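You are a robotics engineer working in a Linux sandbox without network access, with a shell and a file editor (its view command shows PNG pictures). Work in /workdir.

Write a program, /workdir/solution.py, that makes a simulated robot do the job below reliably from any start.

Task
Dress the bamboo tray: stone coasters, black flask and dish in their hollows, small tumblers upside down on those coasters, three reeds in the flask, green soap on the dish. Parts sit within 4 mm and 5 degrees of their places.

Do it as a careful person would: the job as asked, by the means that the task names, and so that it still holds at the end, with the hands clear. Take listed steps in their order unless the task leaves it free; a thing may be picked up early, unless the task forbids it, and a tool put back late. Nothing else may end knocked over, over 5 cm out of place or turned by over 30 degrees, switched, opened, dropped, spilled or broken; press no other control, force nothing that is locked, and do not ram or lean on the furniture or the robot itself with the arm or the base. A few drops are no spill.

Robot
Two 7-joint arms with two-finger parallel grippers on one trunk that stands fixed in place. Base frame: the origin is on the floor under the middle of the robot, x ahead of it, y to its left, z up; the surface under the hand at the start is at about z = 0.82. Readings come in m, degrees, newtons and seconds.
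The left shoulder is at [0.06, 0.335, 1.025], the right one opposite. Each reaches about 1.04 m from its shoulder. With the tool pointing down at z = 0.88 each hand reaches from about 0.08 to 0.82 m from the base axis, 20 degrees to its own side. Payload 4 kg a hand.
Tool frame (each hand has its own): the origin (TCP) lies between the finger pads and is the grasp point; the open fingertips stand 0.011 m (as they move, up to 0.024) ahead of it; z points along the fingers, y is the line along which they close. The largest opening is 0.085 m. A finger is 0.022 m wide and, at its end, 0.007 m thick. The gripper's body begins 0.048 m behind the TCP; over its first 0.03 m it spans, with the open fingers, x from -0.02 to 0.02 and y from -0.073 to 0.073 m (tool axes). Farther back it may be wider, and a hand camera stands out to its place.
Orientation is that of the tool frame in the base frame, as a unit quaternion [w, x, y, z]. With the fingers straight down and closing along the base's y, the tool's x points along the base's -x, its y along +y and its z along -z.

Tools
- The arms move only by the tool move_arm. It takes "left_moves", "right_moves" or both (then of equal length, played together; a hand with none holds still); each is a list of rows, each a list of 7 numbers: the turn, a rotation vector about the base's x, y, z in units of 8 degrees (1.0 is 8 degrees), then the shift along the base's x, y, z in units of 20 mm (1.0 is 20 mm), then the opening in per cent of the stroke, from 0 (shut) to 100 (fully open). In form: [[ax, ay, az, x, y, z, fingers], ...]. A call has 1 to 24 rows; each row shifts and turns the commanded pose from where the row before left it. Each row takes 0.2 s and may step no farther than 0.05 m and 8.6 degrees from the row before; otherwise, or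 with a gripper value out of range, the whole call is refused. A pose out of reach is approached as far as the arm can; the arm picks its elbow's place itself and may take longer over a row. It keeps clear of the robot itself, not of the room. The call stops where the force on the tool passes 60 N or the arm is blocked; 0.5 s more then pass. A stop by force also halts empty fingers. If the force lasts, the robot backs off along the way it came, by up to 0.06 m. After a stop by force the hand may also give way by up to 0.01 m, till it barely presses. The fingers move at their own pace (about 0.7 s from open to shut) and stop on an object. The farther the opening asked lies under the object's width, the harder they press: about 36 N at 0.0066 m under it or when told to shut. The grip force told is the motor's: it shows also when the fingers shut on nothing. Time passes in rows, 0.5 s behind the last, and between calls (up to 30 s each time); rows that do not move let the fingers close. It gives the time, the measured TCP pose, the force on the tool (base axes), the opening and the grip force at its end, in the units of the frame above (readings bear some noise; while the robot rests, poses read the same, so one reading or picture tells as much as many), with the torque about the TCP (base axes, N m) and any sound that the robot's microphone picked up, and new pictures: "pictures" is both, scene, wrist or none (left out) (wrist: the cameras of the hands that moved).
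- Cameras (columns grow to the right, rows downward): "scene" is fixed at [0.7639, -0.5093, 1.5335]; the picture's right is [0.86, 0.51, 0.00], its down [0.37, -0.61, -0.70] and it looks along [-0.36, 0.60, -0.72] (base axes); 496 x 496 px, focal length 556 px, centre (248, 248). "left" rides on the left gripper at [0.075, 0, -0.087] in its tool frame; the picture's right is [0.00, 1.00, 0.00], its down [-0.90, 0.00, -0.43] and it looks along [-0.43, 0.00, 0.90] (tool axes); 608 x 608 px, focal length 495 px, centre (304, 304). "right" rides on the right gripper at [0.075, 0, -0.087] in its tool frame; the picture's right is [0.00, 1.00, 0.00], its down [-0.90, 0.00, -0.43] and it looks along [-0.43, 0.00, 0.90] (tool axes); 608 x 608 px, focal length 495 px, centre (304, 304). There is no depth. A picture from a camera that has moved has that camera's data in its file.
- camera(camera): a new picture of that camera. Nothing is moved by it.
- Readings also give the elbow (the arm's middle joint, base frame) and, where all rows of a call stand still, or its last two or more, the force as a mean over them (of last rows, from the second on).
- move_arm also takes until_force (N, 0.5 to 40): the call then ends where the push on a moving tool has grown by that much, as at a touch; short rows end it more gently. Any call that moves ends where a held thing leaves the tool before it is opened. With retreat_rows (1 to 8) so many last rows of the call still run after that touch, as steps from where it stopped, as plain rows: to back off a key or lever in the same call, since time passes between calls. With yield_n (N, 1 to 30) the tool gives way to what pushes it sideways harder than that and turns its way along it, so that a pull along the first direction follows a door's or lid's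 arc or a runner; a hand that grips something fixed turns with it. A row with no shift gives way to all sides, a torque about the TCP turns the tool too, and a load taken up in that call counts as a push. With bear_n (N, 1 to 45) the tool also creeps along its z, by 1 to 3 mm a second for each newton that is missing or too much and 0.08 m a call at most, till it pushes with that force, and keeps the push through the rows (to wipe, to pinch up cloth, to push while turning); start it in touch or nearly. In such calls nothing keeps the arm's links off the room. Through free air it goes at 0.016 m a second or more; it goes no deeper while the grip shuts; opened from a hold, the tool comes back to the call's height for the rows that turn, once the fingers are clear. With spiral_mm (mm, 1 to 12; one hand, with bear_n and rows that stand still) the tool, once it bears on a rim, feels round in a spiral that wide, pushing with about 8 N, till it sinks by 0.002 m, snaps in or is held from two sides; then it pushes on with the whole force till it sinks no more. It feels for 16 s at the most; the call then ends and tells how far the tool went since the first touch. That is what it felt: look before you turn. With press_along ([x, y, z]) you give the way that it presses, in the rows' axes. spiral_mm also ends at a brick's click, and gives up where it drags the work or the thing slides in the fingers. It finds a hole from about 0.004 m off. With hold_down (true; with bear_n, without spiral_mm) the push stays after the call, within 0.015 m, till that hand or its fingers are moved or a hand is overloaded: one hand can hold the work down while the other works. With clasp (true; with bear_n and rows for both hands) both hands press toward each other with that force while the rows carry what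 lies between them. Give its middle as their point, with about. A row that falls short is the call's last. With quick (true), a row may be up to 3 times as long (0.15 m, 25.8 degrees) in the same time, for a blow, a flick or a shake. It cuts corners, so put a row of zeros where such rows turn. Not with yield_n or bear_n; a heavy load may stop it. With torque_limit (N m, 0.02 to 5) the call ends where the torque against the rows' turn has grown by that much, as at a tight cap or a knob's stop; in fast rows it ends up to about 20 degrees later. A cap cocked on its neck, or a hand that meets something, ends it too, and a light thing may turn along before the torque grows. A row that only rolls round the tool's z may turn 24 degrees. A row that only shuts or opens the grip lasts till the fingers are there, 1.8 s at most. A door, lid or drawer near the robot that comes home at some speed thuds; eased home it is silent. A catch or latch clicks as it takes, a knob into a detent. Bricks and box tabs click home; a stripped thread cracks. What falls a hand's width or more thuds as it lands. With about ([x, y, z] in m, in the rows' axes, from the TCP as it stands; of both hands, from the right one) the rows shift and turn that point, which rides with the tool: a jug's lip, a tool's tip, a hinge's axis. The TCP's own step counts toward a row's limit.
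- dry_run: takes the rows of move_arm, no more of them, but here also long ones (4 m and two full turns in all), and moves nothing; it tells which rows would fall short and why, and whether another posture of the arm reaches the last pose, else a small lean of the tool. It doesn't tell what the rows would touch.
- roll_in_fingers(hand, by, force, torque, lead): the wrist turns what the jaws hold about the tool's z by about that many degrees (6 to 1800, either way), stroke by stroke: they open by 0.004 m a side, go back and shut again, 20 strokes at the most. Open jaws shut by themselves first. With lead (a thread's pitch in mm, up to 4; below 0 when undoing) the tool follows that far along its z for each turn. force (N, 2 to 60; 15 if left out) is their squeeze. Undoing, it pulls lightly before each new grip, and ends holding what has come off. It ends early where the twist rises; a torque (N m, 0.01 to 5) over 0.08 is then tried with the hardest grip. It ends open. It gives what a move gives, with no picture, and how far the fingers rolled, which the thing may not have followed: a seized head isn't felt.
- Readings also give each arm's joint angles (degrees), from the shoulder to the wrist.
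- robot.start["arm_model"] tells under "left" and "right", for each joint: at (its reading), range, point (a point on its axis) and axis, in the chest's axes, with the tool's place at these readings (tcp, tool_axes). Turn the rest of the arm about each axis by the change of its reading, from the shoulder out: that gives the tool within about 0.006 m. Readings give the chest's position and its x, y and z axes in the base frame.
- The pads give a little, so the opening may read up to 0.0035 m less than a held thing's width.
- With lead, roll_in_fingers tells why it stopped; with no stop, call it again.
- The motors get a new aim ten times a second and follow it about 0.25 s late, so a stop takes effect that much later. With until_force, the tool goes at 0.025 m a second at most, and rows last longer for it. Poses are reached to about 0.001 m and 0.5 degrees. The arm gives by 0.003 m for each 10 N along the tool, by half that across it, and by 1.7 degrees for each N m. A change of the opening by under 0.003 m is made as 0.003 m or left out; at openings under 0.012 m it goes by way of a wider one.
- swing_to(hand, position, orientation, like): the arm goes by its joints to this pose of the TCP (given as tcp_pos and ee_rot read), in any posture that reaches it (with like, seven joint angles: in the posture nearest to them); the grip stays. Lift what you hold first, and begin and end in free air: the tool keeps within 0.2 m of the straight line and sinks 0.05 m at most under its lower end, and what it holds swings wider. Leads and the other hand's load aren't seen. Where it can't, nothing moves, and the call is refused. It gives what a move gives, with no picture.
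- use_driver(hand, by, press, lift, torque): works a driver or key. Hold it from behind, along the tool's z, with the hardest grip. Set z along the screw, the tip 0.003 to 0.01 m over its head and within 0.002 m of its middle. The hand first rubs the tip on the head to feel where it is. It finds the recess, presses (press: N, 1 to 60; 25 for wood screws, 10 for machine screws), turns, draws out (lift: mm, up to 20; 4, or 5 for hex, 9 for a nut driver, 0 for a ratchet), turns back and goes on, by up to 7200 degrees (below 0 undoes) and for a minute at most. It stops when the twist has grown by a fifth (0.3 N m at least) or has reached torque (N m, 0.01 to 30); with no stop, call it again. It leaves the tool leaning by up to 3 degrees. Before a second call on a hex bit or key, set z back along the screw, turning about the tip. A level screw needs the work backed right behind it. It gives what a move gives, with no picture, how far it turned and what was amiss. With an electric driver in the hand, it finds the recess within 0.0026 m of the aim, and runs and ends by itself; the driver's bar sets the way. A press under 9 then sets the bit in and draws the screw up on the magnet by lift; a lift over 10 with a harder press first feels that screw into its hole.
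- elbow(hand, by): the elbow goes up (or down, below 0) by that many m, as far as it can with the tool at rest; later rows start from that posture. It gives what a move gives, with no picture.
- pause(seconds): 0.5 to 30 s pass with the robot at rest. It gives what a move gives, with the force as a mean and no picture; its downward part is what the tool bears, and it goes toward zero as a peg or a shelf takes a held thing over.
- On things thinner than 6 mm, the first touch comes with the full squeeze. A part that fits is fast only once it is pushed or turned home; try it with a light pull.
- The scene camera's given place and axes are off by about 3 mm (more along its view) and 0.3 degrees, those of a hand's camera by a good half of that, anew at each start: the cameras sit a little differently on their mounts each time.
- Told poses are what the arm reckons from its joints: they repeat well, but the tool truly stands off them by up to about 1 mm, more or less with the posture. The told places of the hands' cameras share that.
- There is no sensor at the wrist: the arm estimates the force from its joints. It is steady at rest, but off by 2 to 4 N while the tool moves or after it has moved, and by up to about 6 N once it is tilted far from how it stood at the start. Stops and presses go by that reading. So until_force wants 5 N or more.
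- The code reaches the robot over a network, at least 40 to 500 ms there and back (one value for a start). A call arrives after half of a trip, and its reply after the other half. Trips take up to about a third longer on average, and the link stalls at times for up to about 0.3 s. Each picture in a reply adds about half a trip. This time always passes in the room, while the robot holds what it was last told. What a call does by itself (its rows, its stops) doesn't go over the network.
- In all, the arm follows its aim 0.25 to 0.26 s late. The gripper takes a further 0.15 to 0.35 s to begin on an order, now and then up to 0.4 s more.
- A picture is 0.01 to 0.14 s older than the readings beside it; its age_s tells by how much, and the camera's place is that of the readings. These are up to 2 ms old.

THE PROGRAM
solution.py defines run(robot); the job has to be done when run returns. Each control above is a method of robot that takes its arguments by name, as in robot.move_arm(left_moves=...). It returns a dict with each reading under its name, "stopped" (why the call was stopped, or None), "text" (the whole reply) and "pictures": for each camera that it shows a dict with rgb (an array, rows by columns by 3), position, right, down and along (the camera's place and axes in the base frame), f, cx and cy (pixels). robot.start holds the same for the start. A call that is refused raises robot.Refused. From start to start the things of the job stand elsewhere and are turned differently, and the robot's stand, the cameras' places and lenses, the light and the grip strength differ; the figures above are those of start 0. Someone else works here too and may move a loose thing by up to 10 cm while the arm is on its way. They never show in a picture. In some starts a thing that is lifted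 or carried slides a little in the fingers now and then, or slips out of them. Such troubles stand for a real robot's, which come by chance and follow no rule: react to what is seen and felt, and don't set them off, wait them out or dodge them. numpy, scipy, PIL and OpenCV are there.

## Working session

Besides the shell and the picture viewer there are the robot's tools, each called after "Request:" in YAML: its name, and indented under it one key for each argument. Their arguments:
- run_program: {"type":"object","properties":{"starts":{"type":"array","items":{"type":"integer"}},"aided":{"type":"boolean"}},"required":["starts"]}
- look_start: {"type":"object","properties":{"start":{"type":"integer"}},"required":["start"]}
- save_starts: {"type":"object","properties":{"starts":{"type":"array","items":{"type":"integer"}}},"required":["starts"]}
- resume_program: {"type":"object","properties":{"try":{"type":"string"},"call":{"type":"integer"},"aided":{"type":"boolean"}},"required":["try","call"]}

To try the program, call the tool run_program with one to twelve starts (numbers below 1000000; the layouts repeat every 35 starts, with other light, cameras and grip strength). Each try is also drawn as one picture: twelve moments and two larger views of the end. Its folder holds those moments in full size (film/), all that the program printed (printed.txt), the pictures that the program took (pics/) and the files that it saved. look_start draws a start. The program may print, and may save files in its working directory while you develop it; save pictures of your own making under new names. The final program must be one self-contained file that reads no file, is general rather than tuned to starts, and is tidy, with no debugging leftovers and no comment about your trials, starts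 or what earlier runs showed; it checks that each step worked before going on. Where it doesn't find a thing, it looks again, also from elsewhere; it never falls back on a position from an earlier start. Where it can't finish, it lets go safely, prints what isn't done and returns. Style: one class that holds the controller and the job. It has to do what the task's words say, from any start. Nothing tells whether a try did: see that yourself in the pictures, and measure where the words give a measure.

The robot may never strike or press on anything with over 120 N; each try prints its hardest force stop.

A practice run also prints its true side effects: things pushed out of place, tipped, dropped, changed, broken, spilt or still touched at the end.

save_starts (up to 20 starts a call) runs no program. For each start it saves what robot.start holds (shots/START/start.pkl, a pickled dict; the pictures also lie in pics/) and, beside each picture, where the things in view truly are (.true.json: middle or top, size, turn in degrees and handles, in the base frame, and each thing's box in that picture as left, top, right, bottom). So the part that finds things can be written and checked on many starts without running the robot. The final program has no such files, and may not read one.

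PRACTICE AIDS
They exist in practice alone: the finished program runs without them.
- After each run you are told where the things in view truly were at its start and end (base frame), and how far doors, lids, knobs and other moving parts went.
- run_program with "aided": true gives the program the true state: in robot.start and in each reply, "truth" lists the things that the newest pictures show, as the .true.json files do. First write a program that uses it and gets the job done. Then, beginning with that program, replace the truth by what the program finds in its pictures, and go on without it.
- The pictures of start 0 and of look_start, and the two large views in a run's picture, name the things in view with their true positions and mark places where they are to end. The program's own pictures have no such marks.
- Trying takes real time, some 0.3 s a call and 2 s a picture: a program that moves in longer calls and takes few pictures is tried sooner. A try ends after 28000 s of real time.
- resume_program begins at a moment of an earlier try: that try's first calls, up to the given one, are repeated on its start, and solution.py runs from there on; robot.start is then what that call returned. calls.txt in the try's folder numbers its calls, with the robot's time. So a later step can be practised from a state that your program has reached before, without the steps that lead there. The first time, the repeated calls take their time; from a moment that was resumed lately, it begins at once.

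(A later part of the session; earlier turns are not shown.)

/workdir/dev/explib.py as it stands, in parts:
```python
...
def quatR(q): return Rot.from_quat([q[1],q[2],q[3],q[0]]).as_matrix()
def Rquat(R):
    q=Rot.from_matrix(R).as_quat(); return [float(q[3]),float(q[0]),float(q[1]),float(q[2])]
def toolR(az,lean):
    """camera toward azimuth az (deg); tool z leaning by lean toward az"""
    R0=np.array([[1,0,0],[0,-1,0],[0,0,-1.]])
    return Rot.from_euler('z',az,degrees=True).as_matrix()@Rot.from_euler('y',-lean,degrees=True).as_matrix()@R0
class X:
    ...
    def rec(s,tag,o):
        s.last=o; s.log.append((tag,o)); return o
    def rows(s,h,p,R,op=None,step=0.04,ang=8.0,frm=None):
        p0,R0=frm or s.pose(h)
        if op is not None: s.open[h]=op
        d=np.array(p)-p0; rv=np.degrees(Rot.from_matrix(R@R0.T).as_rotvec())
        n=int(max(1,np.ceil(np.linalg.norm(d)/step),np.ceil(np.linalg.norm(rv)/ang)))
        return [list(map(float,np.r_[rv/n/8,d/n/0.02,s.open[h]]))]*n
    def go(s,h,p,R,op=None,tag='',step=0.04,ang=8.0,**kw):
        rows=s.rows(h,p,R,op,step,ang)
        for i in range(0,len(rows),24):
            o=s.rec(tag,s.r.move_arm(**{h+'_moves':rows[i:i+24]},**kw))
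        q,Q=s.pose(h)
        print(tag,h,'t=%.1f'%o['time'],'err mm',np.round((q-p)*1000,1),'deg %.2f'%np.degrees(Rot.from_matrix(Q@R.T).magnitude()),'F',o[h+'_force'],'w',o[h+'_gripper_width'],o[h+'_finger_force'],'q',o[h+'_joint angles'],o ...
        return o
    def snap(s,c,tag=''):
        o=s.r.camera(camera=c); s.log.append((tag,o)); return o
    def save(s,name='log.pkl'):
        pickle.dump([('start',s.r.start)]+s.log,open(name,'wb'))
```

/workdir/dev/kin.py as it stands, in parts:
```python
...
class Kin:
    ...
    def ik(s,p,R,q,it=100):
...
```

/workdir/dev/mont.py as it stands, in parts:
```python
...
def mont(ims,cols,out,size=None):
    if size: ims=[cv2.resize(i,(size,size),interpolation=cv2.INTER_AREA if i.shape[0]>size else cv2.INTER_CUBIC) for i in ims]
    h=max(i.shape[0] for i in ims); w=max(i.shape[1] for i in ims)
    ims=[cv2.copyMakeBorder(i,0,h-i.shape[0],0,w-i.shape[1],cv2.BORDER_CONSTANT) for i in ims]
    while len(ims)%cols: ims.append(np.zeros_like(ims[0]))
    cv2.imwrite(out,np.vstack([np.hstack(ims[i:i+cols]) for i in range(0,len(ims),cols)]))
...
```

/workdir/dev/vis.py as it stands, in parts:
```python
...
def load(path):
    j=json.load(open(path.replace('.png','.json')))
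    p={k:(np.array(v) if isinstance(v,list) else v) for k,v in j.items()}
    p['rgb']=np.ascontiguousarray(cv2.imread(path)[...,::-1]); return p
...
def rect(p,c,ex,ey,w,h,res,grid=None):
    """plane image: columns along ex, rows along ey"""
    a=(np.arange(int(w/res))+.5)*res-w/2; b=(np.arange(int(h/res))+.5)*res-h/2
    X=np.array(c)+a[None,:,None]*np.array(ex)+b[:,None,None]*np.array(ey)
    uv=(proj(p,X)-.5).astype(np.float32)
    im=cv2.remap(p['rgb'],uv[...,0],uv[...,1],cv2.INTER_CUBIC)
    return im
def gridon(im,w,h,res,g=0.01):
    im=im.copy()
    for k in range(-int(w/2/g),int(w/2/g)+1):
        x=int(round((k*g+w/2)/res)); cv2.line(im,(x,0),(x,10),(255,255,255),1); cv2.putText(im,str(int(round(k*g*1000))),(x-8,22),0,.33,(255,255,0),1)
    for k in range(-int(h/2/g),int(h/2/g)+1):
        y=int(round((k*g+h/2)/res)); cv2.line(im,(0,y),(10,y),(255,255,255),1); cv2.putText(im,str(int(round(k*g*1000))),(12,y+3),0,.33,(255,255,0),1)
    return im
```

```bash
cd /workdir && python3 - <<'E'
import sys; sys.path.insert(0,'/workdir/dev')
from kin import *; from explib import *
np.set_printoptions(precision=2,suppress=True,linewidth=200)
nom=np.array([0.075,0,-0.087])
for s in range(12):
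    o=pickle.load(open(f'shots/{s}/start.pkl','rb'))
    out=[]
    for c in('left','right'):
        p=o['pictures'][c];R=quatR(o[c+'_ee_rot'])
        out.append((R.T@(p['position']-o[c+'_tcp_pos'])-nom)*1000); out.append(R.T@p['along']*100)
    print(s,*out)
L=pickle.load(open('/workdir/runs/004_start0/log.pkl','rb'))
for tag,o in L:
    for c,p in o.get('pictures',{}).items():
        if c!='scene' and 'time' in o:
            R=quatR(o[c+'_ee_rot']); print(tag,c,(p['position']-o[c+'_tcp_pos']-R@nom)*1000)
E
```

```text
0 [ 0.1   0.15 -0.7 ] [-42.99  -0.01  90.28] [-1.47  0.27  0.25] [-42.97   0.03  90.3 ]
1 [ 0.4  0.  -0.3] [-43.09   0.11  90.24] [1.03 1.72 0.05] [-43.04  -0.04  90.27]
2 [ 0.68  0.28 -0.45] [-42.91  -0.16  90.32] [0.5 1.4 0.2] [-42.93  -0.03  90.31]
3 [ 0.1 -0.3 -0.6] [-43.13  -0.01  90.22] [ 1.75 -1.   -0.01] [-42.97  -0.02  90.29]
4 [-0.07  0.07 -0.55] [-43.     0.01  90.28] [-1.25 -0.82  0.11] [-42.96   0.07  90.3 ]
5 [ 0.4  0.3 -0.6] [-43.07   0.07  90.25] [0.1 1.8 0.2] [-43.14   0.17  90.21]
6 [-0.2  0.  -0.8] [-43.06  -0.06  90.26] [-0.2 -1.1  0.1] [-43.06  -0.07  90.25]
7 [ 0.2  0.6 -0.5] [-43.05  -0.04  90.26] [-1.5  1.   0.1] [-42.96   0.01  90.3 ]
8 [ 0.43 -0.2  -0.35] [-43.03  -0.12  90.27] [1.95 0.92 0.11] [-43.06  -0.17  90.25]
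9 [ 0.    0.35 -0.4 ] [-43.09   0.13  90.24] [-1.1  -0.25  0.3 ] [-43.07   0.13  90.25]
10 [-0.2  0.  -0.6] [-43.01  -0.06  90.28] [ 1.09 -0.91  0.1 ] [-42.97  -0.15  90.29]
11 [ 0.3   0.05 -0.4 ] [-42.95   0.05  90.31] [0.97 1.05 0.15] [-43.03   0.03  90.27]
start right [ 1.47  0.27 -0.25]
start left [-0.1   0.15  0.7 ]
t0 left [-0.05  0.47  0.56]
t1 left [0.05 0.52 0.71]
t2 left [0.45 0.41 0.06]
flask0 left [-0.05  0.2   0.36]
flask1 left [-0.08  0.5   0.4 ]
tumb left [0.11 0.75 0.25]
tumb left [0.18 0.2  0.35]
t3 right [ 1.31  0.39 -0.22]
reeds right [ 1.6   0.25 -0.3 ]
dish right [ 1.61  0.5  -0.32]
```

```bash
cd /workdir && cat > dev/e2.py <<'E'
def frame(z,x):
    z=np.array(z,float); x=np.array(x,float); return np.c_[x,np.cross(z,x),z]
def run(robot):
    x=X(robot); K={h:Kin(robot.start,h) for h in('left','right')}
    def swing(h,p,R,seed,tag=''):
        q,e=K[h].ik(np.array(p),R,np.radians(seed)); print('ik',np.degrees(q).round(0),e)
        o=x.rec('swing',robot.swing_to(hand=h,position=list(map(float,p)),orientation=Rquat(R),like=[float(a) for a in np.degrees(q)]))
        print(o['time'],o[h+'_joint angles'],o['stopped'])
    seed=[20,3,0,93,10,61,-25]
    swing('right',[0.45,-0.3,1.15],toolR(0,25),seed)
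    swing('left',[0.5,0.2,1.13],toolR(0,25),seed)
    # calibration views, left
    x.go('right',[0.35,-0.45,1.15],toolR(0,25))
    for h,c in(('left',[0.633,0.1]),('right',[0.633,0.03])):
        for az,lean,z,d in[(0,25,1.1,0),(50,25,1.1,0),(90,20,1.08,0),(0,10,1.08,0.03),(-45,25,1.12,0),(-90,20,1.08,0),(0,45,1.05,-0.12),(0,25,1.22,0)]:
            R=toolR(az,lean); cam=np.array([0.075,0,-0.087]); al=R@np.array([-0.43,0,0.903])
            cz=z+0.11; pc=np.array([c[0],c[1],0.834])-al*(cz-0.834)/-al[2]
            pc[0]-=0.04
            x.go(h,pc-R@cam,R,tag='cal',pictures='wrist')
        if h=='left': x.go('left',[0.35,0.45,1.15],toolR(0,25))
    x.go('right',[0.42,-0.3,1.3],toolR(0,25))
    x.go('left',[0.45,0.2,1.1],toolR(-90,45))
    x.go('left',[0.45,0.0,1.05],toolR(-90,90),tag='horiz')
    x.go('right',[0.42,0.03,1.3],toolR(0,25),tag='above')
    for op in (100,75,66,50,8,0):
        x.rec('op',robot.move_arm(left_moves=[[0,0,0,0,0,0,op]]*4)); x.open['left']=op
        x.rec('op',robot.pause(seconds=0.5))
        print(op,x.last['left_gripper_width'],x.last['left_finger_force'])
        x.snap('right','top%d'%op); x.snap('left','own%d'%op)
    x.go('left',[0.45,0.0,1.05],frame([0,-1,0],[1,0,0]),op=100,tag='side')
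    x.snap('right','side')
    x.go('left',[0.45,-0.12,1.05],frame([0,-1,0],[1,0,0]),op=100,tag='side2')
    x.snap('right','side2')
    x.go('left',[0.45,-0.12,1.05],toolR(-90,90),op=100,tag='top2')
    x.snap('right','top2')
    x.save()
E
cat dev/explib.py dev/kin.py dev/e2.py > solution.py
```

```text
(no output)
```

Request:
run_program:
  starts: [0]

```text
start 0: the program ran to its end; ended at 104 s after 54 calls; force stops 0; side effects: none; picture: runs/005_start0/film.png
truly, at the start (base frame, m): bamboo tray middle [0.633, 0.066, 0.827], turned -91.0 degrees; stone coaster middle [0.436, 0.251, 0.825], turned -154.0 degrees; small tumbler middle [0.558, 0.298, 0.859], turned 80.0 degrees; stone coaster middle [0.515, 0.134, 0.825], turned -101.0 degrees; small tumbler middle [0.394, 0.046, 0.859], turned 103.0 degrees; scent flask middle [0.503, 0.023, 0.855], turned -69.0 degrees; thick reed middle [0.518, -0.083, 0.911], turned -95.0 degrees; thick reed middle [0.515, -0.115, 0.911], turned -95.0 degrees; thick reed middle [0.512, -0.147, 0.911], turned -95.0 degrees; small dish middle [0.422, -0.083, 0.827], turned -81.0 degrees; soap cake middle [0.499, -0.259, 0.828], turned 176.0 degrees; reed stand middle [0.517, -0.117, 0.837], turned -95.0 degrees; hair dryer middle [0.786, 0.345, 0.857], turned -90.0 degrees; paper coaster middle [0.755, 0.022, 0.82], turned -103.0 degrees; reed diffuser middle [0.8, 0.135, 0.862], turned -90.0 degrees; drinking glass middle [0.583, -0.492, 0.864], turned -83.0 degrees
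truly, at the end (base frame, m): bamboo tray middle [0.633, 0.066, 0.827], turned -91.0 degrees; stone coaster middle [0.436, 0.251, 0.825], turned -154.0 degrees; small tumbler middle [0.558, 0.298, 0.859], turned 80.0 degrees; stone coaster middle [0.515, 0.134, 0.825], turned -101.0 degrees; small tumbler middle [0.394, 0.046, 0.859], turned 103.0 degrees; scent flask middle [0.503, 0.023, 0.855], turned -69.0 degrees; thick reed middle [0.518, -0.083, 0.911], turned -95.0 degrees; thick reed middle [0.515, -0.115, 0.911], turned -95.0 degrees; thick reed middle [0.512, -0.147, 0.911], turned -95.0 degrees; small dish middle [0.422, -0.083, 0.827], turned -81.0 degrees; soap cake middle [0.499, -0.259, 0.828], turned 176.0 degrees; reed stand middle [0.517, -0.117, 0.837], turned -95.0 degrees; paper coaster middle [0.765, -0.102, 0.82], turned -111.0 degrees; paper coaster middle [0.755, 0.022, 0.82], turned -103.0 degrees; drinking glass middle [0.583, -0.492, 0.864], turned -83.0 degrees
truly, parts that move: hair dryer switch slides from 0 (shut) to 16 (open) mm: -0 at the start, -0 to -0 on the way, -0 at the end
8] None
cal left t=39.0 err mm [-0.4  0.3 -0.9] deg 0.37 F [1.6, -0.3, 0.0] w 0.0853 0.0 q [61.3, 6.7, 14.9, 118.3, 57.4, 35.8, -89.8] None
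cal left t=41.2 err mm [-0.3 -0.3 -0.3] deg 0.33 F [-0.6, -0.1, 0.1] w 0.0853 0.0 q [29.6, 19.0, -3.0, 56.7, 14.0, 83.2, -31.1] None
 left t=44.3 err mm [ 0.1 -0.4  0.4] deg 0.12 F [1.4, -0.3, -0.2] w 0.0853 0.0 q [8.6, -20.4, 28.2, 106.4, 1.1, 68.1, 19.9] None
cal right t=47.7 err mm [-0.3 -0.2 -1.1] deg 0.17 F [1.4, 0.2, 1.6] w 0.0853 0.1 q [33.0, 30.7, -20.4, 62.6, 30.2, 73.0, -54.4] None
cal right t=50.0 err mm [-0.2 -0.4  1.6] deg 0.50 F [-1.1, 1.1, 0.6] w 0.0853 0.1 q [6.3, 29.9, -40.6, 68.8, 16.2, 62.5, 7.3] None
cal right t=52.0 err mm [-0.8  0.4 -1.4] deg 0.41 F [-1.0, 1.4, 2.0] w 0.0853 0.1 q [9.8, 47.0, -48.2, 42.6, 18.7, 86.9, 48.2] None
cal right t=55.1 err mm [ 0.7 -0.3 -0.2] deg 0.15 F [-2.4, -1.1, 1.1] w 0.0853 0.0 q [33.3, 56.4, -18.5, 8.7, 23.3, 107.2, -34.1] None
cal right t=57.2 err mm [0.  0.3 0.4] deg 0.21 F [-1.1, 1.5, -0.2] w 0.0853 0.0 q [48.1, 58.1, -4.9, 3.0, 33.1, 117.3, -79.9] None
cal right t=58.1 err mm [-18.3  12.6  35.2] deg 44.18 F [-1.6, -1.2, 0.1] w 0.0853 0.1 q [47.9, 58.4, -5.1, 2.7, 33.3, 117.3, -80.8] None
cal right t=60.9 err mm [-0.1  0.1  0.2] deg 0.03 F [-2.5, 2.5, 1.2] w 0.0853 0.0 q [48.4, 20.8, -15.7, 99.6, 60.3, 53.4, -97.3] None
cal right t=62.9 err mm [-0.3  0.5 -0.4] deg 0.52 F [-2.7, 0.2, -0.9] w 0.0853 0.1 q [36.0, 35.0, -24.1, 32.6, 33.3, 97.1, -44.6] None
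 right t=66.4 err mm [ 0.3 -0.8  0.3] deg 0.47 F [-0.5, 1.1, -0.9] w 0.0853 0.1 q [-4.4, -7.0, -8.9, 70.9, 1.0, 90.9, -4.8] None
 left t=69.9 err mm [ 0.2 -0.2 -0.1] deg 0.65 F [1.2, 0.0, 0.6] w 0.0853 0.0 q [115.2, -30.1, 105.1, 97.9, -17.4, 68.9, 89.6] None
horiz left t=71.7 err mm [-0.1 -0.1 -0.1] deg 0.54 F [3.7, -0.4, 1.4] w 0.0853 0.1 q [135.9, -80.7, 96.1, 119.7, -36.6, 17.6, 122.4] None
above right t=74.2 err mm [-0.1  1.2  0.1] deg 0.13 F [-1.8, -0.4, 1.0] w 0.0853 0.0 q [43.6, 25.5, -36.4, 34.3, 42.7, 111.2, -55.7] None
100 0.0853 0.1
75 0.0644 0.1
66 0.0564 0.0
50 0.0424 0.1
8 0.0069 0.1
0 0.0 28.3
side left t=97.7 err mm [-0.1  0.1  0.1] deg 0.16 F [5.8, -1.4, 0.1] w 0.0848 0.1 q [138.8, -67.0, 111.1, 119.2, -65.7, 34.3, 58.9] None
side2 left t=100.2 err mm [0.7 0.9 0.3] deg 0.23 F [3.6, -1.4, 1.7] w 0.0848 0.0 q [154.6, -75.3, 102.7, 114.7, -86.6, 17.9, 78.8] None
top2 left t=104.2 err mm [-1.3 -1.1 -0.6] deg 0.16 F [4.1, -0.8, 0.8] w 0.0848 0.0 q [154.6, -77.8, 100.3, 114.9, -87.1, 14.7, 170.6] None
```

```bash
cd /workdir && python3 - <<'E'
import sys; sys.path.insert(0,'/workdir/dev')
from vis import *; from explib import *; from mont import mont
L=pickle.load(open('/workdir/runs/005_start0/log.pkl','rb'))
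last=None; ims={}
for tag,o in L:
    if 'time' in o: last=o
    if tag in('top100','top66','top0','side','side2','top2') and 'right' in o.get('pictures',{}):
        p=o['pictures']['right']; R=quatR(last['left_ee_rot']); c=np.array(last['left_tcp_pos'])
        ax=R[:,0] if 'side' in tag else R[:,1]
        zc=-0.07 if '2' not in tag else -0.17
        w=0.22
        im=rect(p,c+R[:,2]*zc,R[:,2],ax,w,w,0.0004)
        im=(255*(im/255.)**0.5).astype(np.uint8)
        ims[tag]=gridon(im,w,w,0.0004)[...,::-1]
mont([ims[k] for k in('top100','top66','top0','side','side2','top2')],3,'/tmp/a.png')
E
```

```text
(no output)
```

View /tmp/a.png

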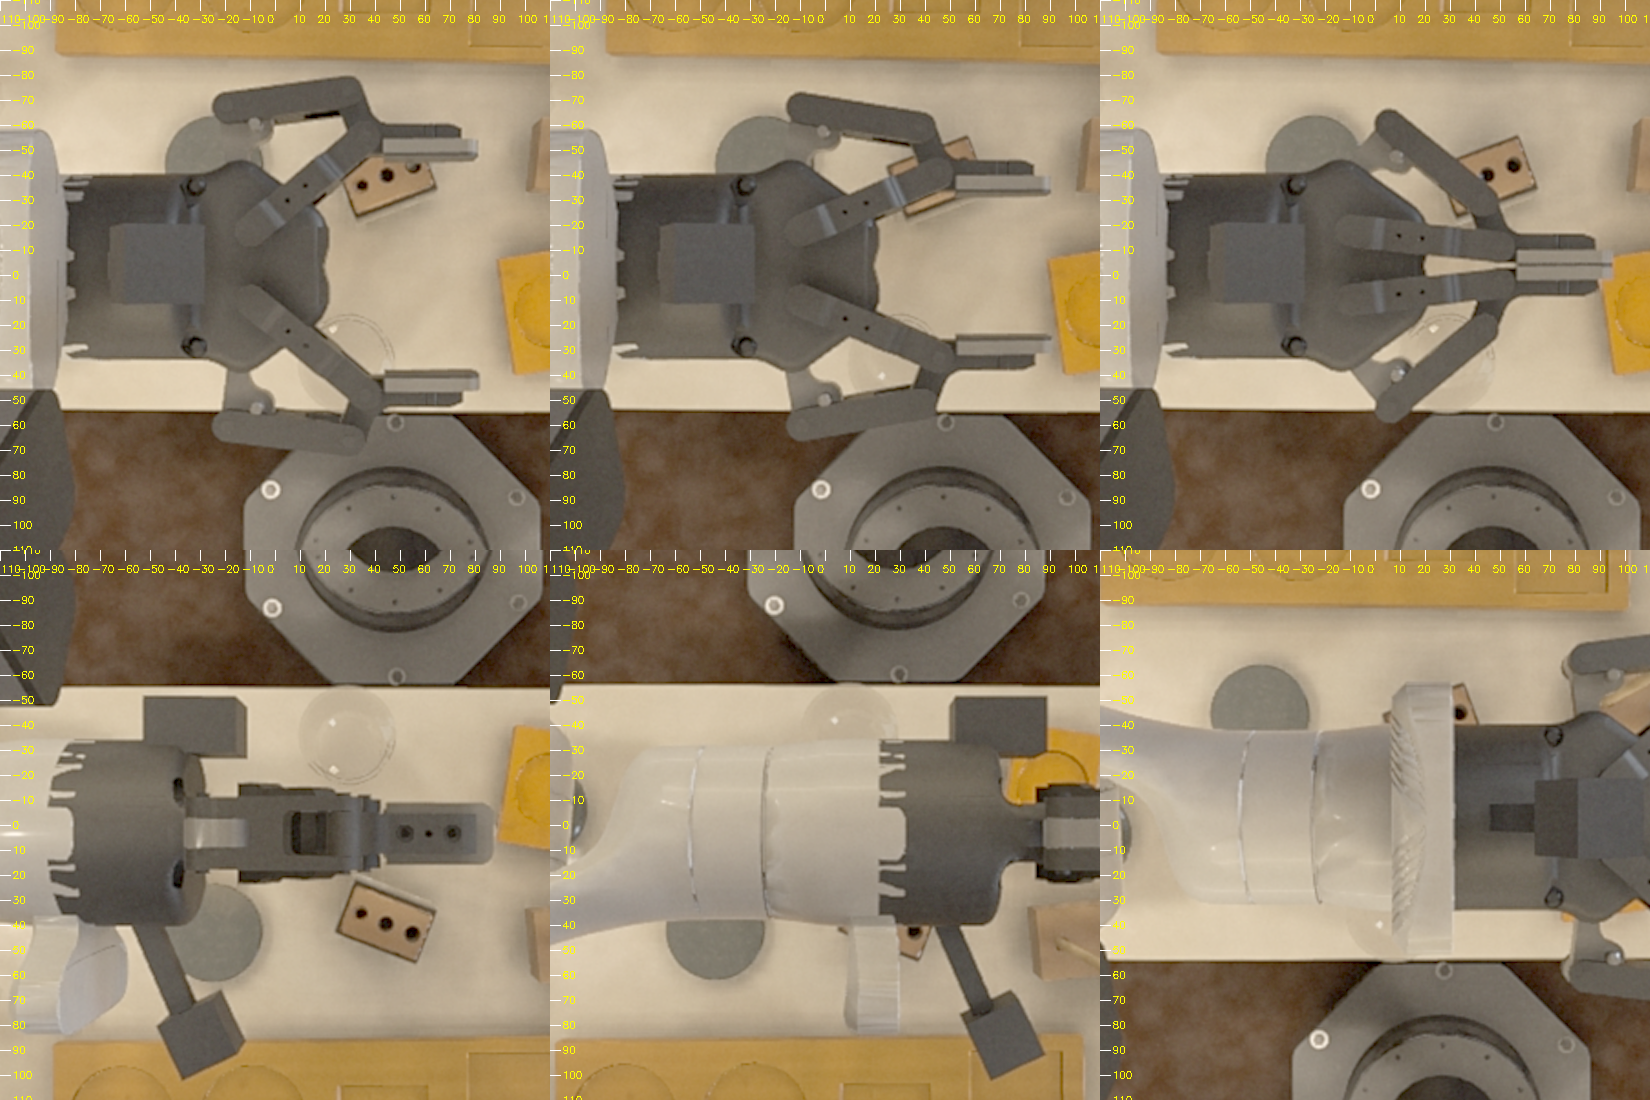

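```bash
cd /workdir && cat > dev/e3.py <<'E'
def run(robot):
    import builtins
    say=print; builtins.print=lambda *a,**k:None
    x=X(robot)
    T={}
    for t in robot.start['truth']: T.setdefault(t['name'],[]).append(t)
    tx,ty,_=T['bamboo tray'][0]['centre']
    def both(pl,Rl,pr,Rr,pic=True):
        a=x.rows('left',pl,Rl); b=x.rows('right',pr,Rr); n=max(len(a),len(b))
        def spread(r): 
            v=np.array(r[0][:6])*len(r)/n; return [list(map(float,v))+[100]]*n
        x.rec('survey',robot.move_arm(left_moves=spread(a),right_moves=spread(b),pictures='wrist' if pic else 'none'))
    both([0.42,0.25,1.16],toolR(-95,10),[0.42,-0.25,1.16],toolR(95,10),False)
    R=toolR(0,28)
    both([tx-0.2,ty+0.33,1.16],R,[tx-0.2,ty-0.11,1.16],R)
    both([tx-0.2,ty+0.11,1.16],R,[tx-0.2,ty-0.33,1.16],R)
    say(x.last['left_joint angles'],x.last['right_joint angles'])
    both([0.33,0.42,1.16],toolR(0,15),[0.33,-0.42,1.16],toolR(0,15),False)
    todo=[t for n in('small tumbler','scent flask','small dish','soap cake') for t in T[n]]+T['stone coaster'][:1]+T['thick reed'][1:2]
    for h,sg in(('left',1),('right',-1)):
        for t in sorted(todo,key=lambda t:-sg*t['centre'][1]):
            c=t['centre']
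            if (c[1]>0)!=(sg>0): continue
            x.go(h,[c[0]-0.02,c[1],1.05+0.03*(t['name']=='thick reed')],toolR(-sg*15,25),tag='hover '+t['name'],pictures='wrist')
        x.go(h,[0.33,sg*0.42,1.16],toolR(0,15))
    x.save(); builtins.print=say
E
cat dev/explib.py dev/e3.py > solution.py
```

```text
(no output)
```

Request:
run_program:
  starts: [1,2,4,7,12,19,22,24,31,34]
  aided: true

```text
start 1: the program ran to its end; ended at 36 s after 13 calls; force stops 0; side effects: none; picture: runs/006_start1/film.png
truly, at the start (base frame, m): bamboo tray middle [0.774, -0.041, 0.827], turned -91.0 degrees; stone coaster middle [0.673, 0.105, 0.825], turned -90.0 degrees; small tumbler middle [0.595, 0.1, 0.859], turned 97.0 degrees; stone coaster middle [0.636, 0.011, 0.825], turned -83.0 degrees; small tumbler middle [0.61, 0.189, 0.859], turned -88.0 degrees; scent flask middle [0.66, -0.091, 0.855], turned -75.0 degrees; thick reed middle [0.666, -0.161, 0.911], turned -85.0 degrees; thick reed middle [0.669, -0.192, 0.911], turned -85.0 degrees; thick reed middle [0.671, -0.224, 0.911], turned -85.0 degrees; small dish middle [0.584, -0.171, 0.827], turned -99.0 degrees; soap cake middle [0.574, -0.274, 0.828], turned 158.0 degrees; reed stand middle [0.671, -0.194, 0.837], turned -85.0 degrees
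truly, at the end (base frame, m): bamboo tray middle [0.774, -0.041, 0.827], turned -91.0 degrees; stone coaster middle [0.673, 0.105, 0.825], turned -90.0 degrees; small tumbler middle [0.595, 0.1, 0.859], turned 97.0 degrees; stone coaster middle [0.636, 0.011, 0.825], turned -83.0 degrees; small tumbler middle [0.61, 0.189, 0.859], turned -88.0 degrees; scent flask middle [0.66, -0.091, 0.855], turned -75.0 degrees; thick reed middle [0.666, -0.161, 0.911], turned -85.0 degrees; thick reed middle [0.669, -0.192, 0.911], turned -85.0 degrees; thick reed middle [0.671, -0.224, 0.911], turned -85.0 degrees; small dish middle [0.584, -0.171, 0.827], turned -99.0 degrees; soap cake middle [0.574, -0.274, 0.828], turned 158.0 degrees
[45.2, 19.4, 15.4, 68.8, 10.0, 68.9, -33.4] [-23.3, 8.7, -19.7, 83.3, 0.7, 60.5, 4.7]

start 2: the program ran to its end; ended at 34 s after 13 calls; force stops 0; side effects: none; picture: runs/006_start2/film.png
truly, at the start (base frame, m): bamboo tray middle [0.797, -0.105, 0.827], turned 87.0 degrees; stone coaster middle [0.594, 0.189, 0.825], turned -3.0 degrees; small tumbler middle [0.566, 0.105, 0.859], turned -71.0 degrees; stone coaster middle [0.736, 0.184, 0.825], turned -22.0 degrees; small tumbler middle [0.56, -0.025, 0.859], turned -144.0 degrees; scent flask middle [0.644, -0.044, 0.855], turned 112.0 degrees; thick reed middle [0.668, -0.141, 0.911], turned -96.0 degrees; thick reed middle [0.665, -0.173, 0.911], turned -96.0 degrees; thick reed middle [0.661, -0.205, 0.911], turned -96.0 degrees; small dish middle [0.572, -0.164, 0.827], turned 4.0 degrees; soap cake middle [0.692, 0.039, 0.828], turned -4.0 degrees; reed stand middle [0.666, -0.175, 0.837], turned -96.0 degrees
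truly, at the end (base frame, m): bamboo tray middle [0.797, -0.105, 0.827], turned 87.0 degrees; stone coaster middle [0.594, 0.189, 0.825], turned -3.0 degrees; small tumbler middle [0.566, 0.105, 0.859], turned -71.0 degrees; stone coaster middle [0.736, 0.184, 0.825], turned -22.0 degrees; small tumbler middle [0.56, -0.025, 0.859], turned -144.0 degrees; scent flask middle [0.644, -0.044, 0.855], turned 112.0 degrees; thick reed middle [0.668, -0.141, 0.911], turned -96.0 degrees; thick reed middle [0.665, -0.173, 0.911], turned -96.0 degrees; thick reed middle [0.661, -0.205, 0.911], turned -96.0 degrees; small dish middle [0.572, -0.164, 0.827], turned 4.0 degrees; soap cake middle [0.692, 0.039, 0.828], turned -4.0 degrees
truly, parts that move: hair dryer switch slides from 0 (shut) to 16 (open) mm: -0 at the start, -0 to -0 on the way, -0 at the end
[38.4, 28.3, -2.5, 54.7, 19.7, 76.2, -41.6] [-17.3, 12.7, -2.4, 77.7, -7.5, 62.8, 16.9]

start 4: the program ran to its end; ended at 22 s after 13 calls; force stops 0; side effects: none; picture: runs/006_start4/film.png
truly, at the start (base frame, m): bamboo tray middle [0.672, 0.05, 0.827], turned -91.0 degrees; stone coaster middle [0.562, 0.205, 0.825], turned -89.0 degrees; small tumbler middle [0.48, 0.341, 0.859], turned -157.0 degrees; stone coaster middle [0.453, 0.117, 0.825], turned -121.0 degrees; small tumbler middle [0.692, 0.345, 0.859], turned 76.0 degrees; scent flask middle [0.553, 0.06, 0.855], turned 21.0 degrees; thick reed middle [0.539, -0.031, 0.911], turned -95.0 degrees; thick reed middle [0.536, -0.062, 0.911], turned -95.0 degrees; thick reed middle [0.533, -0.094, 0.911], turned -95.0 degrees; small dish middle [0.675, -0.212, 0.827], turned -51.0 degrees; soap cake middle [0.463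, 0.253, 0.828], turned 54.0 degrees; drinking glass middle [0.633, -0.492, 0.864], turned -83.0 degrees
truly, at the end (base frame, m): bamboo tray middle [0.672, 0.05, 0.827], turned -91.0 degrees; stone coaster middle [0.562, 0.205, 0.825], turned -89.0 degrees; small tumbler middle [0.48, 0.341, 0.859], turned -157.0 degrees; stone coaster middle [0.453, 0.117, 0.825], turned -121.0 degrees; small tumbler middle [0.692, 0.345, 0.859], turned 76.0 degrees; scent flask middle [0.553, 0.06, 0.855], turned 21.0 degrees; thick reed middle [0.539, -0.031, 0.911], turned -95.0 degrees; thick reed middle [0.536, -0.062, 0.911], turned -95.0 degrees; thick reed middle [0.533, -0.094, 0.911], turned -95.0 degrees; small dish middle [0.675, -0.212, 0.827], turned -51.0 degrees; soap cake middle [0.463, 0.253, 0.828], turned 54.0 degrees; drinking glass middle [0.633, -0.492, 0.864], turned -83.0 degrees; reed stand middle [0.538, -0.064, 0.837], turned -95.0 degrees
truly, parts that move: hair dryer switch slides from 0 (shut) to 16 (open) mm: -0 at the start, -0 to -0 on the way, -0 at the end
[-45.6, 14.3, -60.6, 79.5, 3.6, 90.3, 98.0] [40.2, 41.6, 110.0, 79.7, -44.0, 116.9, -175.8]

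start 7: the program ran to its end; ended at 20 s after 13 calls; force stops 0; side effects: none; picture: runs/006_start7/film.png
truly, at the start (base frame, m): bamboo tray middle [0.678, 0.098, 0.827], turned -92.0 degrees; stone coaster middle [0.563, 0.245, 0.825], turned 2.0 degrees; small tumbler middle [0.461, 0.258, 0.859], turned -75.0 degrees; stone coaster middle [0.521, 0.04, 0.825], turned 79.0 degrees; small tumbler middle [0.532, 0.134, 0.859], turned 47.0 degrees; scent flask middle [0.764, -0.161, 0.855], turned -115.0 degrees; thick reed middle [0.568, -0.032, 0.911], turned -101.0 degrees; thick reed middle [0.562, -0.064, 0.911], turned -101.0 degrees; thick reed middle [0.555, -0.095, 0.911], turned -101.0 degrees; small dish middle [0.527, -0.183, 0.827], turned 27.0 degrees; soap cake middle [0.59, 0.443, 0.828], turned -19.0 degrees; drinking glass middle [0.633, -0.442, 0.864], turned -83.0 degrees
truly, at the end (base frame, m): bamboo tray middle [0.678, 0.098, 0.827], turned -92.0 degrees; stone coaster middle [0.563, 0.245, 0.825], turned 2.0 degrees; small tumbler middle [0.461, 0.258, 0.859], turned -75.0 degrees; stone coaster middle [0.521, 0.04, 0.825], turned 79.0 degrees; small tumbler middle [0.532, 0.134, 0.859], turned 47.0 degrees; scent flask middle [0.764, -0.161, 0.855], turned -115.0 degrees; thick reed middle [0.568, -0.032, 0.911], turned -101.0 degrees; thick reed middle [0.562, -0.064, 0.911], turned -101.0 degrees; thick reed middle [0.555, -0.095, 0.911], turned -101.0 degrees; small dish middle [0.527, -0.183, 0.827], turned 27.0 degrees; soap cake middle [0.59, 0.443, 0.828], turned -19.0 degrees; drinking glass middle [0.633, -0.442, 0.864], turned -83.0 degrees; reed stand middle [0.563, -0.066, 0.837],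 turned -101.0 degrees
truly, parts that move: hair dryer switch slides from 0 (shut) to 16 (open) mm: -0 at the start, -0 to -0 on the way, -0 at the end
[-35.6, 10.1, -43.1, 79.3, -3.1, 90.8, 97.1] [41.1, 44.5, 112.4, 83.0, -45.7, 117.0, -175.6]

start 12: the program ran to its end; ended at 23 s after 13 calls; force stops 0; side effects: none; picture: runs/006_start12/film.png
truly, at the start (base frame, m): bamboo tray middle [0.722, 0.019, 0.827], turned 93.0 degrees; stone coaster middle [0.636, 0.319, 0.825], turned 20.0 degrees; small tumbler middle [0.601, 0.146, 0.859], turned 168.0 degrees; stone coaster middle [0.566, 0.006, 0.825], turned 36.0 degrees; small tumbler middle [0.508, 0.135, 0.859], turned -139.0 degrees; scent flask middle [0.717, -0.253, 0.855], turned 161.0 degrees; thick reed middle [0.62, -0.114, 0.911], turned -90.0 degrees; thick reed middle [0.62, -0.146, 0.911], turned -90.0 degrees; thick reed middle [0.62, -0.178, 0.911], turned -90.0 degrees; small dish middle [0.51, -0.142, 0.827], turned 40.0 degrees; soap cake middle [0.528, -0.261, 0.828], turned -143.0 degrees
truly, at the end (base frame, m): bamboo tray middle [0.722, 0.019, 0.827], turned 93.0 degrees; stone coaster middle [0.636, 0.319, 0.825], turned 20.0 degrees; small tumbler middle [0.601, 0.146, 0.859], turned 168.0 degrees; stone coaster middle [0.566, 0.006, 0.825], turned 36.0 degrees; small tumbler middle [0.508, 0.135, 0.859], turned -139.0 degrees; scent flask middle [0.717, -0.253, 0.855], turned 161.0 degrees; thick reed middle [0.62, -0.114, 0.911], turned -90.0 degrees; thick reed middle [0.62, -0.146, 0.911], turned -90.0 degrees; thick reed middle [0.62, -0.178, 0.911], turned -90.0 degrees; small dish middle [0.51, -0.142, 0.827], turned 40.0 degrees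; soap cake middle [0.528, -0.261, 0.828], turned -143.0 degrees; reed stand middle [0.622, -0.147, 0.837], turned -90.0 degrees
truly, parts that move: hair dryer switch slides from 0 (shut) to 16 (open) mm: -0 at the start, -0 to -0 on the way, -0 at the end
[19.3, 5.2, 12.3, 81.0, -11.1, 91.3, 96.6] [48.7, 39.1, 118.9, 86.8, -37.6, 117.4, -175.5]

start 19: the program ran to its end; ended at 33 s after 13 calls; force stops 0; side effects: none; picture: runs/006_start19/film.png
truly, at the start (base frame, m): bamboo tray middle [0.67, 0.042, 0.827], turned -90.0 degrees; stone coaster middle [0.573, 0.205, 0.825], turned -90.0 degrees; small tumbler middle [0.495, 0.257, 0.859], turned -87.0 degrees; stone coaster middle [0.562, 0.099, 0.825], turned -78.0 degrees; small tumbler middle [0.492, -0.224, 0.859], turned 141.0 degrees; scent flask middle [0.548, 0.35, 0.855], turned -96.0 degrees; thick reed middle [0.572, -0.051, 0.911], turned -86.0 degrees; thick reed middle [0.574, -0.083, 0.911], turned -86.0 degrees; thick reed middle [0.577, -0.115, 0.911], turned -86.0 degrees; small dish middle [0.482, -0.031, 0.827], turned 56.0 degrees; soap cake middle [0.728, -0.207, 0.828], turned -54.0 degrees; reed stand middle [0.576, -0.085, 0.837], turned -86.0 degrees
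truly, at the end (base frame, m): bamboo tray middle [0.67, 0.042, 0.827], turned -90.0 degrees; stone coaster middle [0.573, 0.205, 0.825], turned -90.0 degrees; small tumbler middle [0.495, 0.257, 0.859], turned -87.0 degrees; stone coaster middle [0.562, 0.099, 0.825], turned -78.0 degrees; small tumbler middle [0.492, -0.224, 0.859], turned 141.0 degrees; scent flask middle [0.548, 0.35, 0.855], turned -96.0 degrees; thick reed middle [0.572, -0.051, 0.911], turned -86.0 degrees; thick reed middle [0.574, -0.083, 0.911], turned -86.0 degrees; thick reed middle [0.577, -0.115, 0.911], turned -86.0 degrees; small dish middle [0.482, -0.031, 0.827], turned 56.0 degrees; soap cake middle [0.728, -0.207, 0.828], turned -54.0 degrees; drinking glass middle [0.633, -0.492, 0.864], turned -83.0 degrees
truly, parts that move: top supply drawer slides from 0 (shut) to 360 (open) mm: 0 at the start, 0 to 0 on the way, 0 at the end
[2.0, 1.8, -32.4, 90.8, 17.9, 65.0, -38.5] [2.6, -6.1, -5.4, 97.9, 3.8, 60.6, -9.3]

start 22: the program ran to its end; ended at 37 s after 13 calls; force stops 0; side effects: none; picture: runs/006_start22/film.png
truly, at the start (base frame, m): bamboo tray middle [0.737, -0.014, 0.827], turned 98.0 degrees; stone coaster middle [0.696, 0.251, 0.825], turned -17.0 degrees; small tumbler middle [0.488, 0.327, 0.859], turned 52.0 degrees; stone coaster middle [0.52, 0.107, 0.825], turned -95.0 degrees; small tumbler middle [0.547, 0.222, 0.859], turned 1.0 degrees; scent flask middle [0.563, -0.14, 0.855], turned 80.0 degrees; thick reed middle [0.625, -0.011, 0.911], turned -90.0 degrees; thick reed middle [0.625, -0.043, 0.911], turned -90.0 degrees; thick reed middle [0.625, -0.075, 0.911], turned -90.0 degrees; small dish middle [0.529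, 0.013, 0.827], turned -77.0 degrees; soap cake middle [0.601, 0.114, 0.828], turned 179.0 degrees; reed stand middle [0.627, -0.045, 0.837], turned -90.0 degrees
truly, at the end (base frame, m): bamboo tray middle [0.737, -0.014, 0.827], turned 98.0 degrees; stone coaster middle [0.696, 0.251, 0.825], turned -17.0 degrees; small tumbler middle [0.488, 0.327, 0.859], turned 52.0 degrees; stone coaster middle [0.52, 0.107, 0.825], turned -95.0 degrees; small tumbler middle [0.547, 0.222, 0.859], turned 1.0 degrees; scent flask middle [0.563, -0.14, 0.855], turned 80.0 degrees; thick reed middle [0.625, -0.011, 0.911], turned -90.0 degrees; thick reed middle [0.625, -0.043, 0.911], turned -90.0 degrees; thick reed middle [0.625, -0.075, 0.911], turned -90.0 degrees; small dish middle [0.529, 0.013, 0.827], turned -77.0 degrees; soap cake middle [0.601, 0.114, 0.828], turned 179.0 degrees
truly, parts that move: hair dryer switch slides from 0 (shut) to 16 (open) mm: -0 at the start, -0 to -0 on the way, -0 at the end
[5.8, 16.4, -41.0, 77.1, 31.7, 71.3, -49.0] [7.1, 2.2, 10.2, 90.0, -2.0, 59.8, 3.8]

start 24: the program ran to its end; ended at 31 s after 13 calls; force stops 0; side effects: none; picture: runs/006_start24/film.png
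truly, at the start (base frame, m): bamboo tray middle [0.686, -0.048, 0.827], turned -86.0 degrees; stone coaster middle [0.616, 0.286, 0.825], turned -151.0 degrees; small tumbler middle [0.441, 0.205, 0.859], turned -108.0 degrees; stone coaster middle [0.504, 0.357, 0.825], turned -43.0 degrees; small tumbler middle [0.551, 0.017, 0.859], turned 173.0 degrees; scent flask middle [0.457, -0.181, 0.855], turned 99.0 degrees; thick reed middle [0.561, -0.069, 0.911], turned -100.0 degrees; thick reed middle [0.556, -0.101, 0.911], turned -100.0 degrees; thick reed middle [0.551, -0.133, 0.911], turned -100.0 degrees; small dish middle [0.459, -0.073, 0.827], turned -93.0 degrees; soap cake middle [0.547, 0.124, 0.828], turned -122.0 degrees; reed stand middle [0.558, -0.103, 0.837], turned -100.0 degrees
truly, at the end (base frame, m): bamboo tray middle [0.686, -0.048, 0.827], turned -86.0 degrees; stone coaster middle [0.616, 0.286, 0.825], turned -151.0 degrees; small tumbler middle [0.441, 0.205, 0.859], turned -108.0 degrees; stone coaster middle [0.504, 0.357, 0.825], turned -43.0 degrees; small tumbler middle [0.551, 0.017, 0.859], turned 173.0 degrees; scent flask middle [0.457, -0.181, 0.855], turned 99.0 degrees; thick reed middle [0.561, -0.069, 0.911], turned -100.0 degrees; thick reed middle [0.556, -0.101, 0.911], turned -100.0 degrees; thick reed middle [0.551, -0.133, 0.911], turned -100.0 degrees; small dish middle [0.459, -0.073, 0.827], turned -93.0 degrees; soap cake middle [0.547, 0.124, 0.828], turned -122.0 degrees; drinking glass middle [0.633, -0.492, 0.864], turned -83.0 degrees
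[9.0, 14.6, -46.1, 80.2, 34.3, 73.7, -57.9] [-20.8, -3.8, -10.1, 96.0, -6.1, 60.2, 12.2]

start 31: the program ran to its end; ended at 36 s after 13 calls; force stops 0; side effects: none; picture: runs/006_start31/film.png
truly, at the start (base frame, m): bamboo tray middle [0.685, -0.1, 0.827], turned -90.0 degrees; stone coaster middle [0.661, 0.147, 0.825], turned -48.0 degrees; small tumbler middle [0.499, 0.053, 0.859], turned -40.0 degrees; stone coaster middle [0.489, -0.073, 0.825], turned -100.0 degrees; small tumbler middle [0.663, -0.366, 0.859], turned 159.0 degrees; scent flask middle [0.585, -0.112, 0.855], turned -116.0 degrees; thick reed middle [0.572, -0.239, 0.911], turned -107.0 degrees; thick reed middle [0.562, -0.27, 0.911], turned -107.0 degrees; thick reed middle [0.553, -0.3, 0.911], turned -107.0 degrees; small dish middle [0.463, -0.225, 0.827], turned -133.0 degrees; soap cake middle [0.503, -0.365, 0.828], turned 178.0 degrees; reed stand middle [0.564, -0.272, 0.837], turned -107.0 degrees; spent reed middle [0.85, -0.002, 0.917], turned -90.0 degrees; hair dryer middle [0.836, 0.195, 0.857], turned -90.0 degrees; hair dryer switch middle [0.857, 0.148, 0.869], slid to -0.0 (shut 0.0, open 0.016); reed diffuser middle [0.85, -0.015, 0.862], turned -90.0 degrees
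truly, at the end (base frame, m): bamboo tray middle [0.685, -0.1, 0.827], turned -90.0 degrees; stone coaster middle [0.661, 0.147, 0.825], turned -48.0 degrees; small tumbler middle [0.499, 0.053, 0.859], turned -40.0 degrees; stone coaster middle [0.489, -0.073, 0.825], turned -100.0 degrees; small tumbler middle [0.663, -0.366, 0.859], turned 159.0 degrees; scent flask middle [0.585, -0.112, 0.855], turned -116.0 degrees; thick reed middle [0.572, -0.239, 0.911], turned -107.0 degrees; thick reed middle [0.562, -0.27, 0.911], turned -107.0 degrees; thick reed middle [0.553, -0.3, 0.911], turned -107.0 degrees; small dish middle [0.463, -0.225, 0.827], turned -133.0 degrees; soap cake middle [0.503, -0.365, 0.828], turned 178.0 degrees; reed stand middle [0.564, -0.272, 0.837], turned -107.0 degrees
truly, parts that move: hair dryer switch slides from 0 (shut) to 16 (open) mm: -0 at the start, -0 to -0 on the way, -0 at the end; bamboo box drawer slides from 0 (shut) to 150 (open) mm: 0 at the start, 0 to 0 on the way, 0 at the end
[32.9, 16.7, -22.7, 73.7, 29.7, 74.9, -57.6] [87.1, 9.8, 121.8, 96.0, -25.5, 66.6, 39.2]

start 34: the program ran to its end; ended at 33 s after 13 calls; force stops 0; side effects: none; picture: runs/006_start34/film.png
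truly, at the start (base frame, m): bamboo tray middle [0.725, -0.152, 0.827], turned 90.0 degrees; stone coaster middle [0.726, 0.164, 0.825], turned -90.0 degrees; small tumbler middle [0.526, 0.054, 0.859], turned 16.0 degrees; stone coaster middle [0.617, -0.074, 0.825], turned -100.0 degrees; small tumbler middle [0.558, -0.307, 0.859], turned -81.0 degrees; scent flask middle [0.528, -0.057, 0.855], turned 60.0 degrees; thick reed middle [0.625, -0.211, 0.911], turned -90.0 degrees; thick reed middle [0.625, -0.243, 0.911], turned -90.0 degrees; thick reed middle [0.625, -0.275, 0.911], turned -90.0 degrees; small dish middle [0.524, -0.183, 0.827], turned -176.0 degrees; soap cake middle [0.59, 0.213, 0.828], turned 16.0 degrees; reed stand middle [0.627, -0.245, 0.837], turned -90.0 degrees
truly, at the end (base frame, m): bamboo tray middle [0.725, -0.152, 0.827], turned 90.0 degrees; stone coaster middle [0.726, 0.164, 0.825], turned -90.0 degrees; small tumbler middle [0.526, 0.054, 0.859], turned 16.0 degrees; stone coaster middle [0.617, -0.074, 0.825], turned -100.0 degrees; small tumbler middle [0.558, -0.307, 0.859], turned -81.0 degrees; scent flask middle [0.528, -0.057, 0.855], turned 60.0 degrees; thick reed middle [0.625, -0.211, 0.911], turned -90.0 degrees; thick reed middle [0.625, -0.243, 0.911], turned -90.0 degrees; thick reed middle [0.625, -0.275, 0.911], turned -90.0 degrees; small dish middle [0.524, -0.183, 0.827], turned -176.0 degrees; soap cake middle [0.59, 0.213, 0.828], turned 16.0 degrees
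truly, parts that move: hair dryer switch slides from 0 (shut) to 16 (open) mm: -0 at the start, -0 to -0 on the way, -0 at the end
[43.0, 25.2, -11.0, 60.4, 27.4, 77.8, -53.9] [-56.3, 7.4, -35.9, 85.8, -6.0, 61.9, 23.1]
```

```bash
ls /workdir/runs
```

```text
003_start2
004_start0
005_start0
006_start1
006_start12
006_start19
006_start2
006_start22
006_start24
006_start31
006_start34
006_start4
006_start7
```

```bash
cd /workdir && python3 - <<'E'
import sys; sys.path.insert(0,'/workdir/dev')
from vis import *; from explib import *; from mont import mont
for s in (1,2,4,7,12,19,22,31,33):
    o=pickle.load(open(f'shots/{s}/start.pkl','rb')); print(s,o['left_tcp_pos'],o['left_joint angles'],o['right_tcp_pos'],o['right_joint angles'])
ims=[]
for s in (1,19,31):
    L=pickle.load(open(f'runs/006_start{s}/log.pkl','rb'))
    P=[o['pictures'] for t,o in L if t=='survey' and o['pictures']]
    ims+=[p['rgb'][...,::-1] for p in (P[0]['left'],P[1]['left'],P[0]['right'],P[1]['right'])]
mont(ims,4,'/tmp/a.png',480)
E
```

```text
1 [0.3521, 0.1334, 1.1703] [31.6, 5.5, -2.5, 77.9, 0.3, 96.6, 145.9] [0.3956, -0.2347, 1.1644] [-31.3, 10.2, -57.7, 78.4, 8.6, 95.9, 154.9]
2 [0.4323, 0.1561, 1.1387] [7.1, 15.1, -24.8, 73.3, 6.3, 93.0, 149.1] [0.423, -0.1795, 1.1572] [-3.2, 13.7, -34.8, 72.9, 7.8, 95.7, 150.0]
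4 [0.4352, 0.326, 1.1245] [-51.4, 23.1, -78.2, 81.5, 22.8, 93.1, 155.5] [0.4702, -0.5704, 1.1029] [-10.9, 23.6, 32.4, 68.8, -12.5, 90.7, -139.2]
7 [0.4302, 0.3321, 1.1345] [-44.3, 14.1, -57.5, 80.7, 11.9, 91.5, 168.0] [0.4685, -0.5727, 1.0508] [-6.1, 25.6, 39.7, 77.4, -16.2, 82.7, -134.9]
12 [0.351, 0.1363, 1.1613] [31.8, 5.0, -1.8, 80.1, 0.2, 94.9, 146.4] [0.2983, -0.5834, 1.1254] [-44.9, 4.6, 2.3, 87.1, -0.2, 88.3, -132.8]
19 [0.4418, 0.1273, 1.0965] [9.1, 18.5, -27.2, 77.1, 8.4, 86.3, 144.6] [0.4116, -0.2051, 1.1366] [-27.1, 16.5, -63.6, 79.8, 14.7, 92.6, 145.2]
22 [0.4135, 0.2009, 1.1567] [-24.5, 16.9, -62.5, 75.3, 15.0, 96.5, 144.7] [0.4501, -0.095, 1.0863] [16.3, 21.4, -22.5, 74.2, 8.1, 85.9, 142.0]
31 [0.5405, 0.0574, 1.1009] [22.4, 36.0, -17.2, 47.4, 10.1, 97.8, 145.0] [0.4184, -0.3485, 1.134] [116.6, -34.8, 75.0, 85.6, 34.3, 101.9, 143.1]
33 [0.4462, 0.6074, 1.0514] [-17.4, 24.1, 29.1, 77.1, -11.5, 81.6, -134.0] [0.3984, -0.2294, 1.1783] [-25.7, 10.2, -52.5, 75.0, 8.2, 98.5, 154.9]
```

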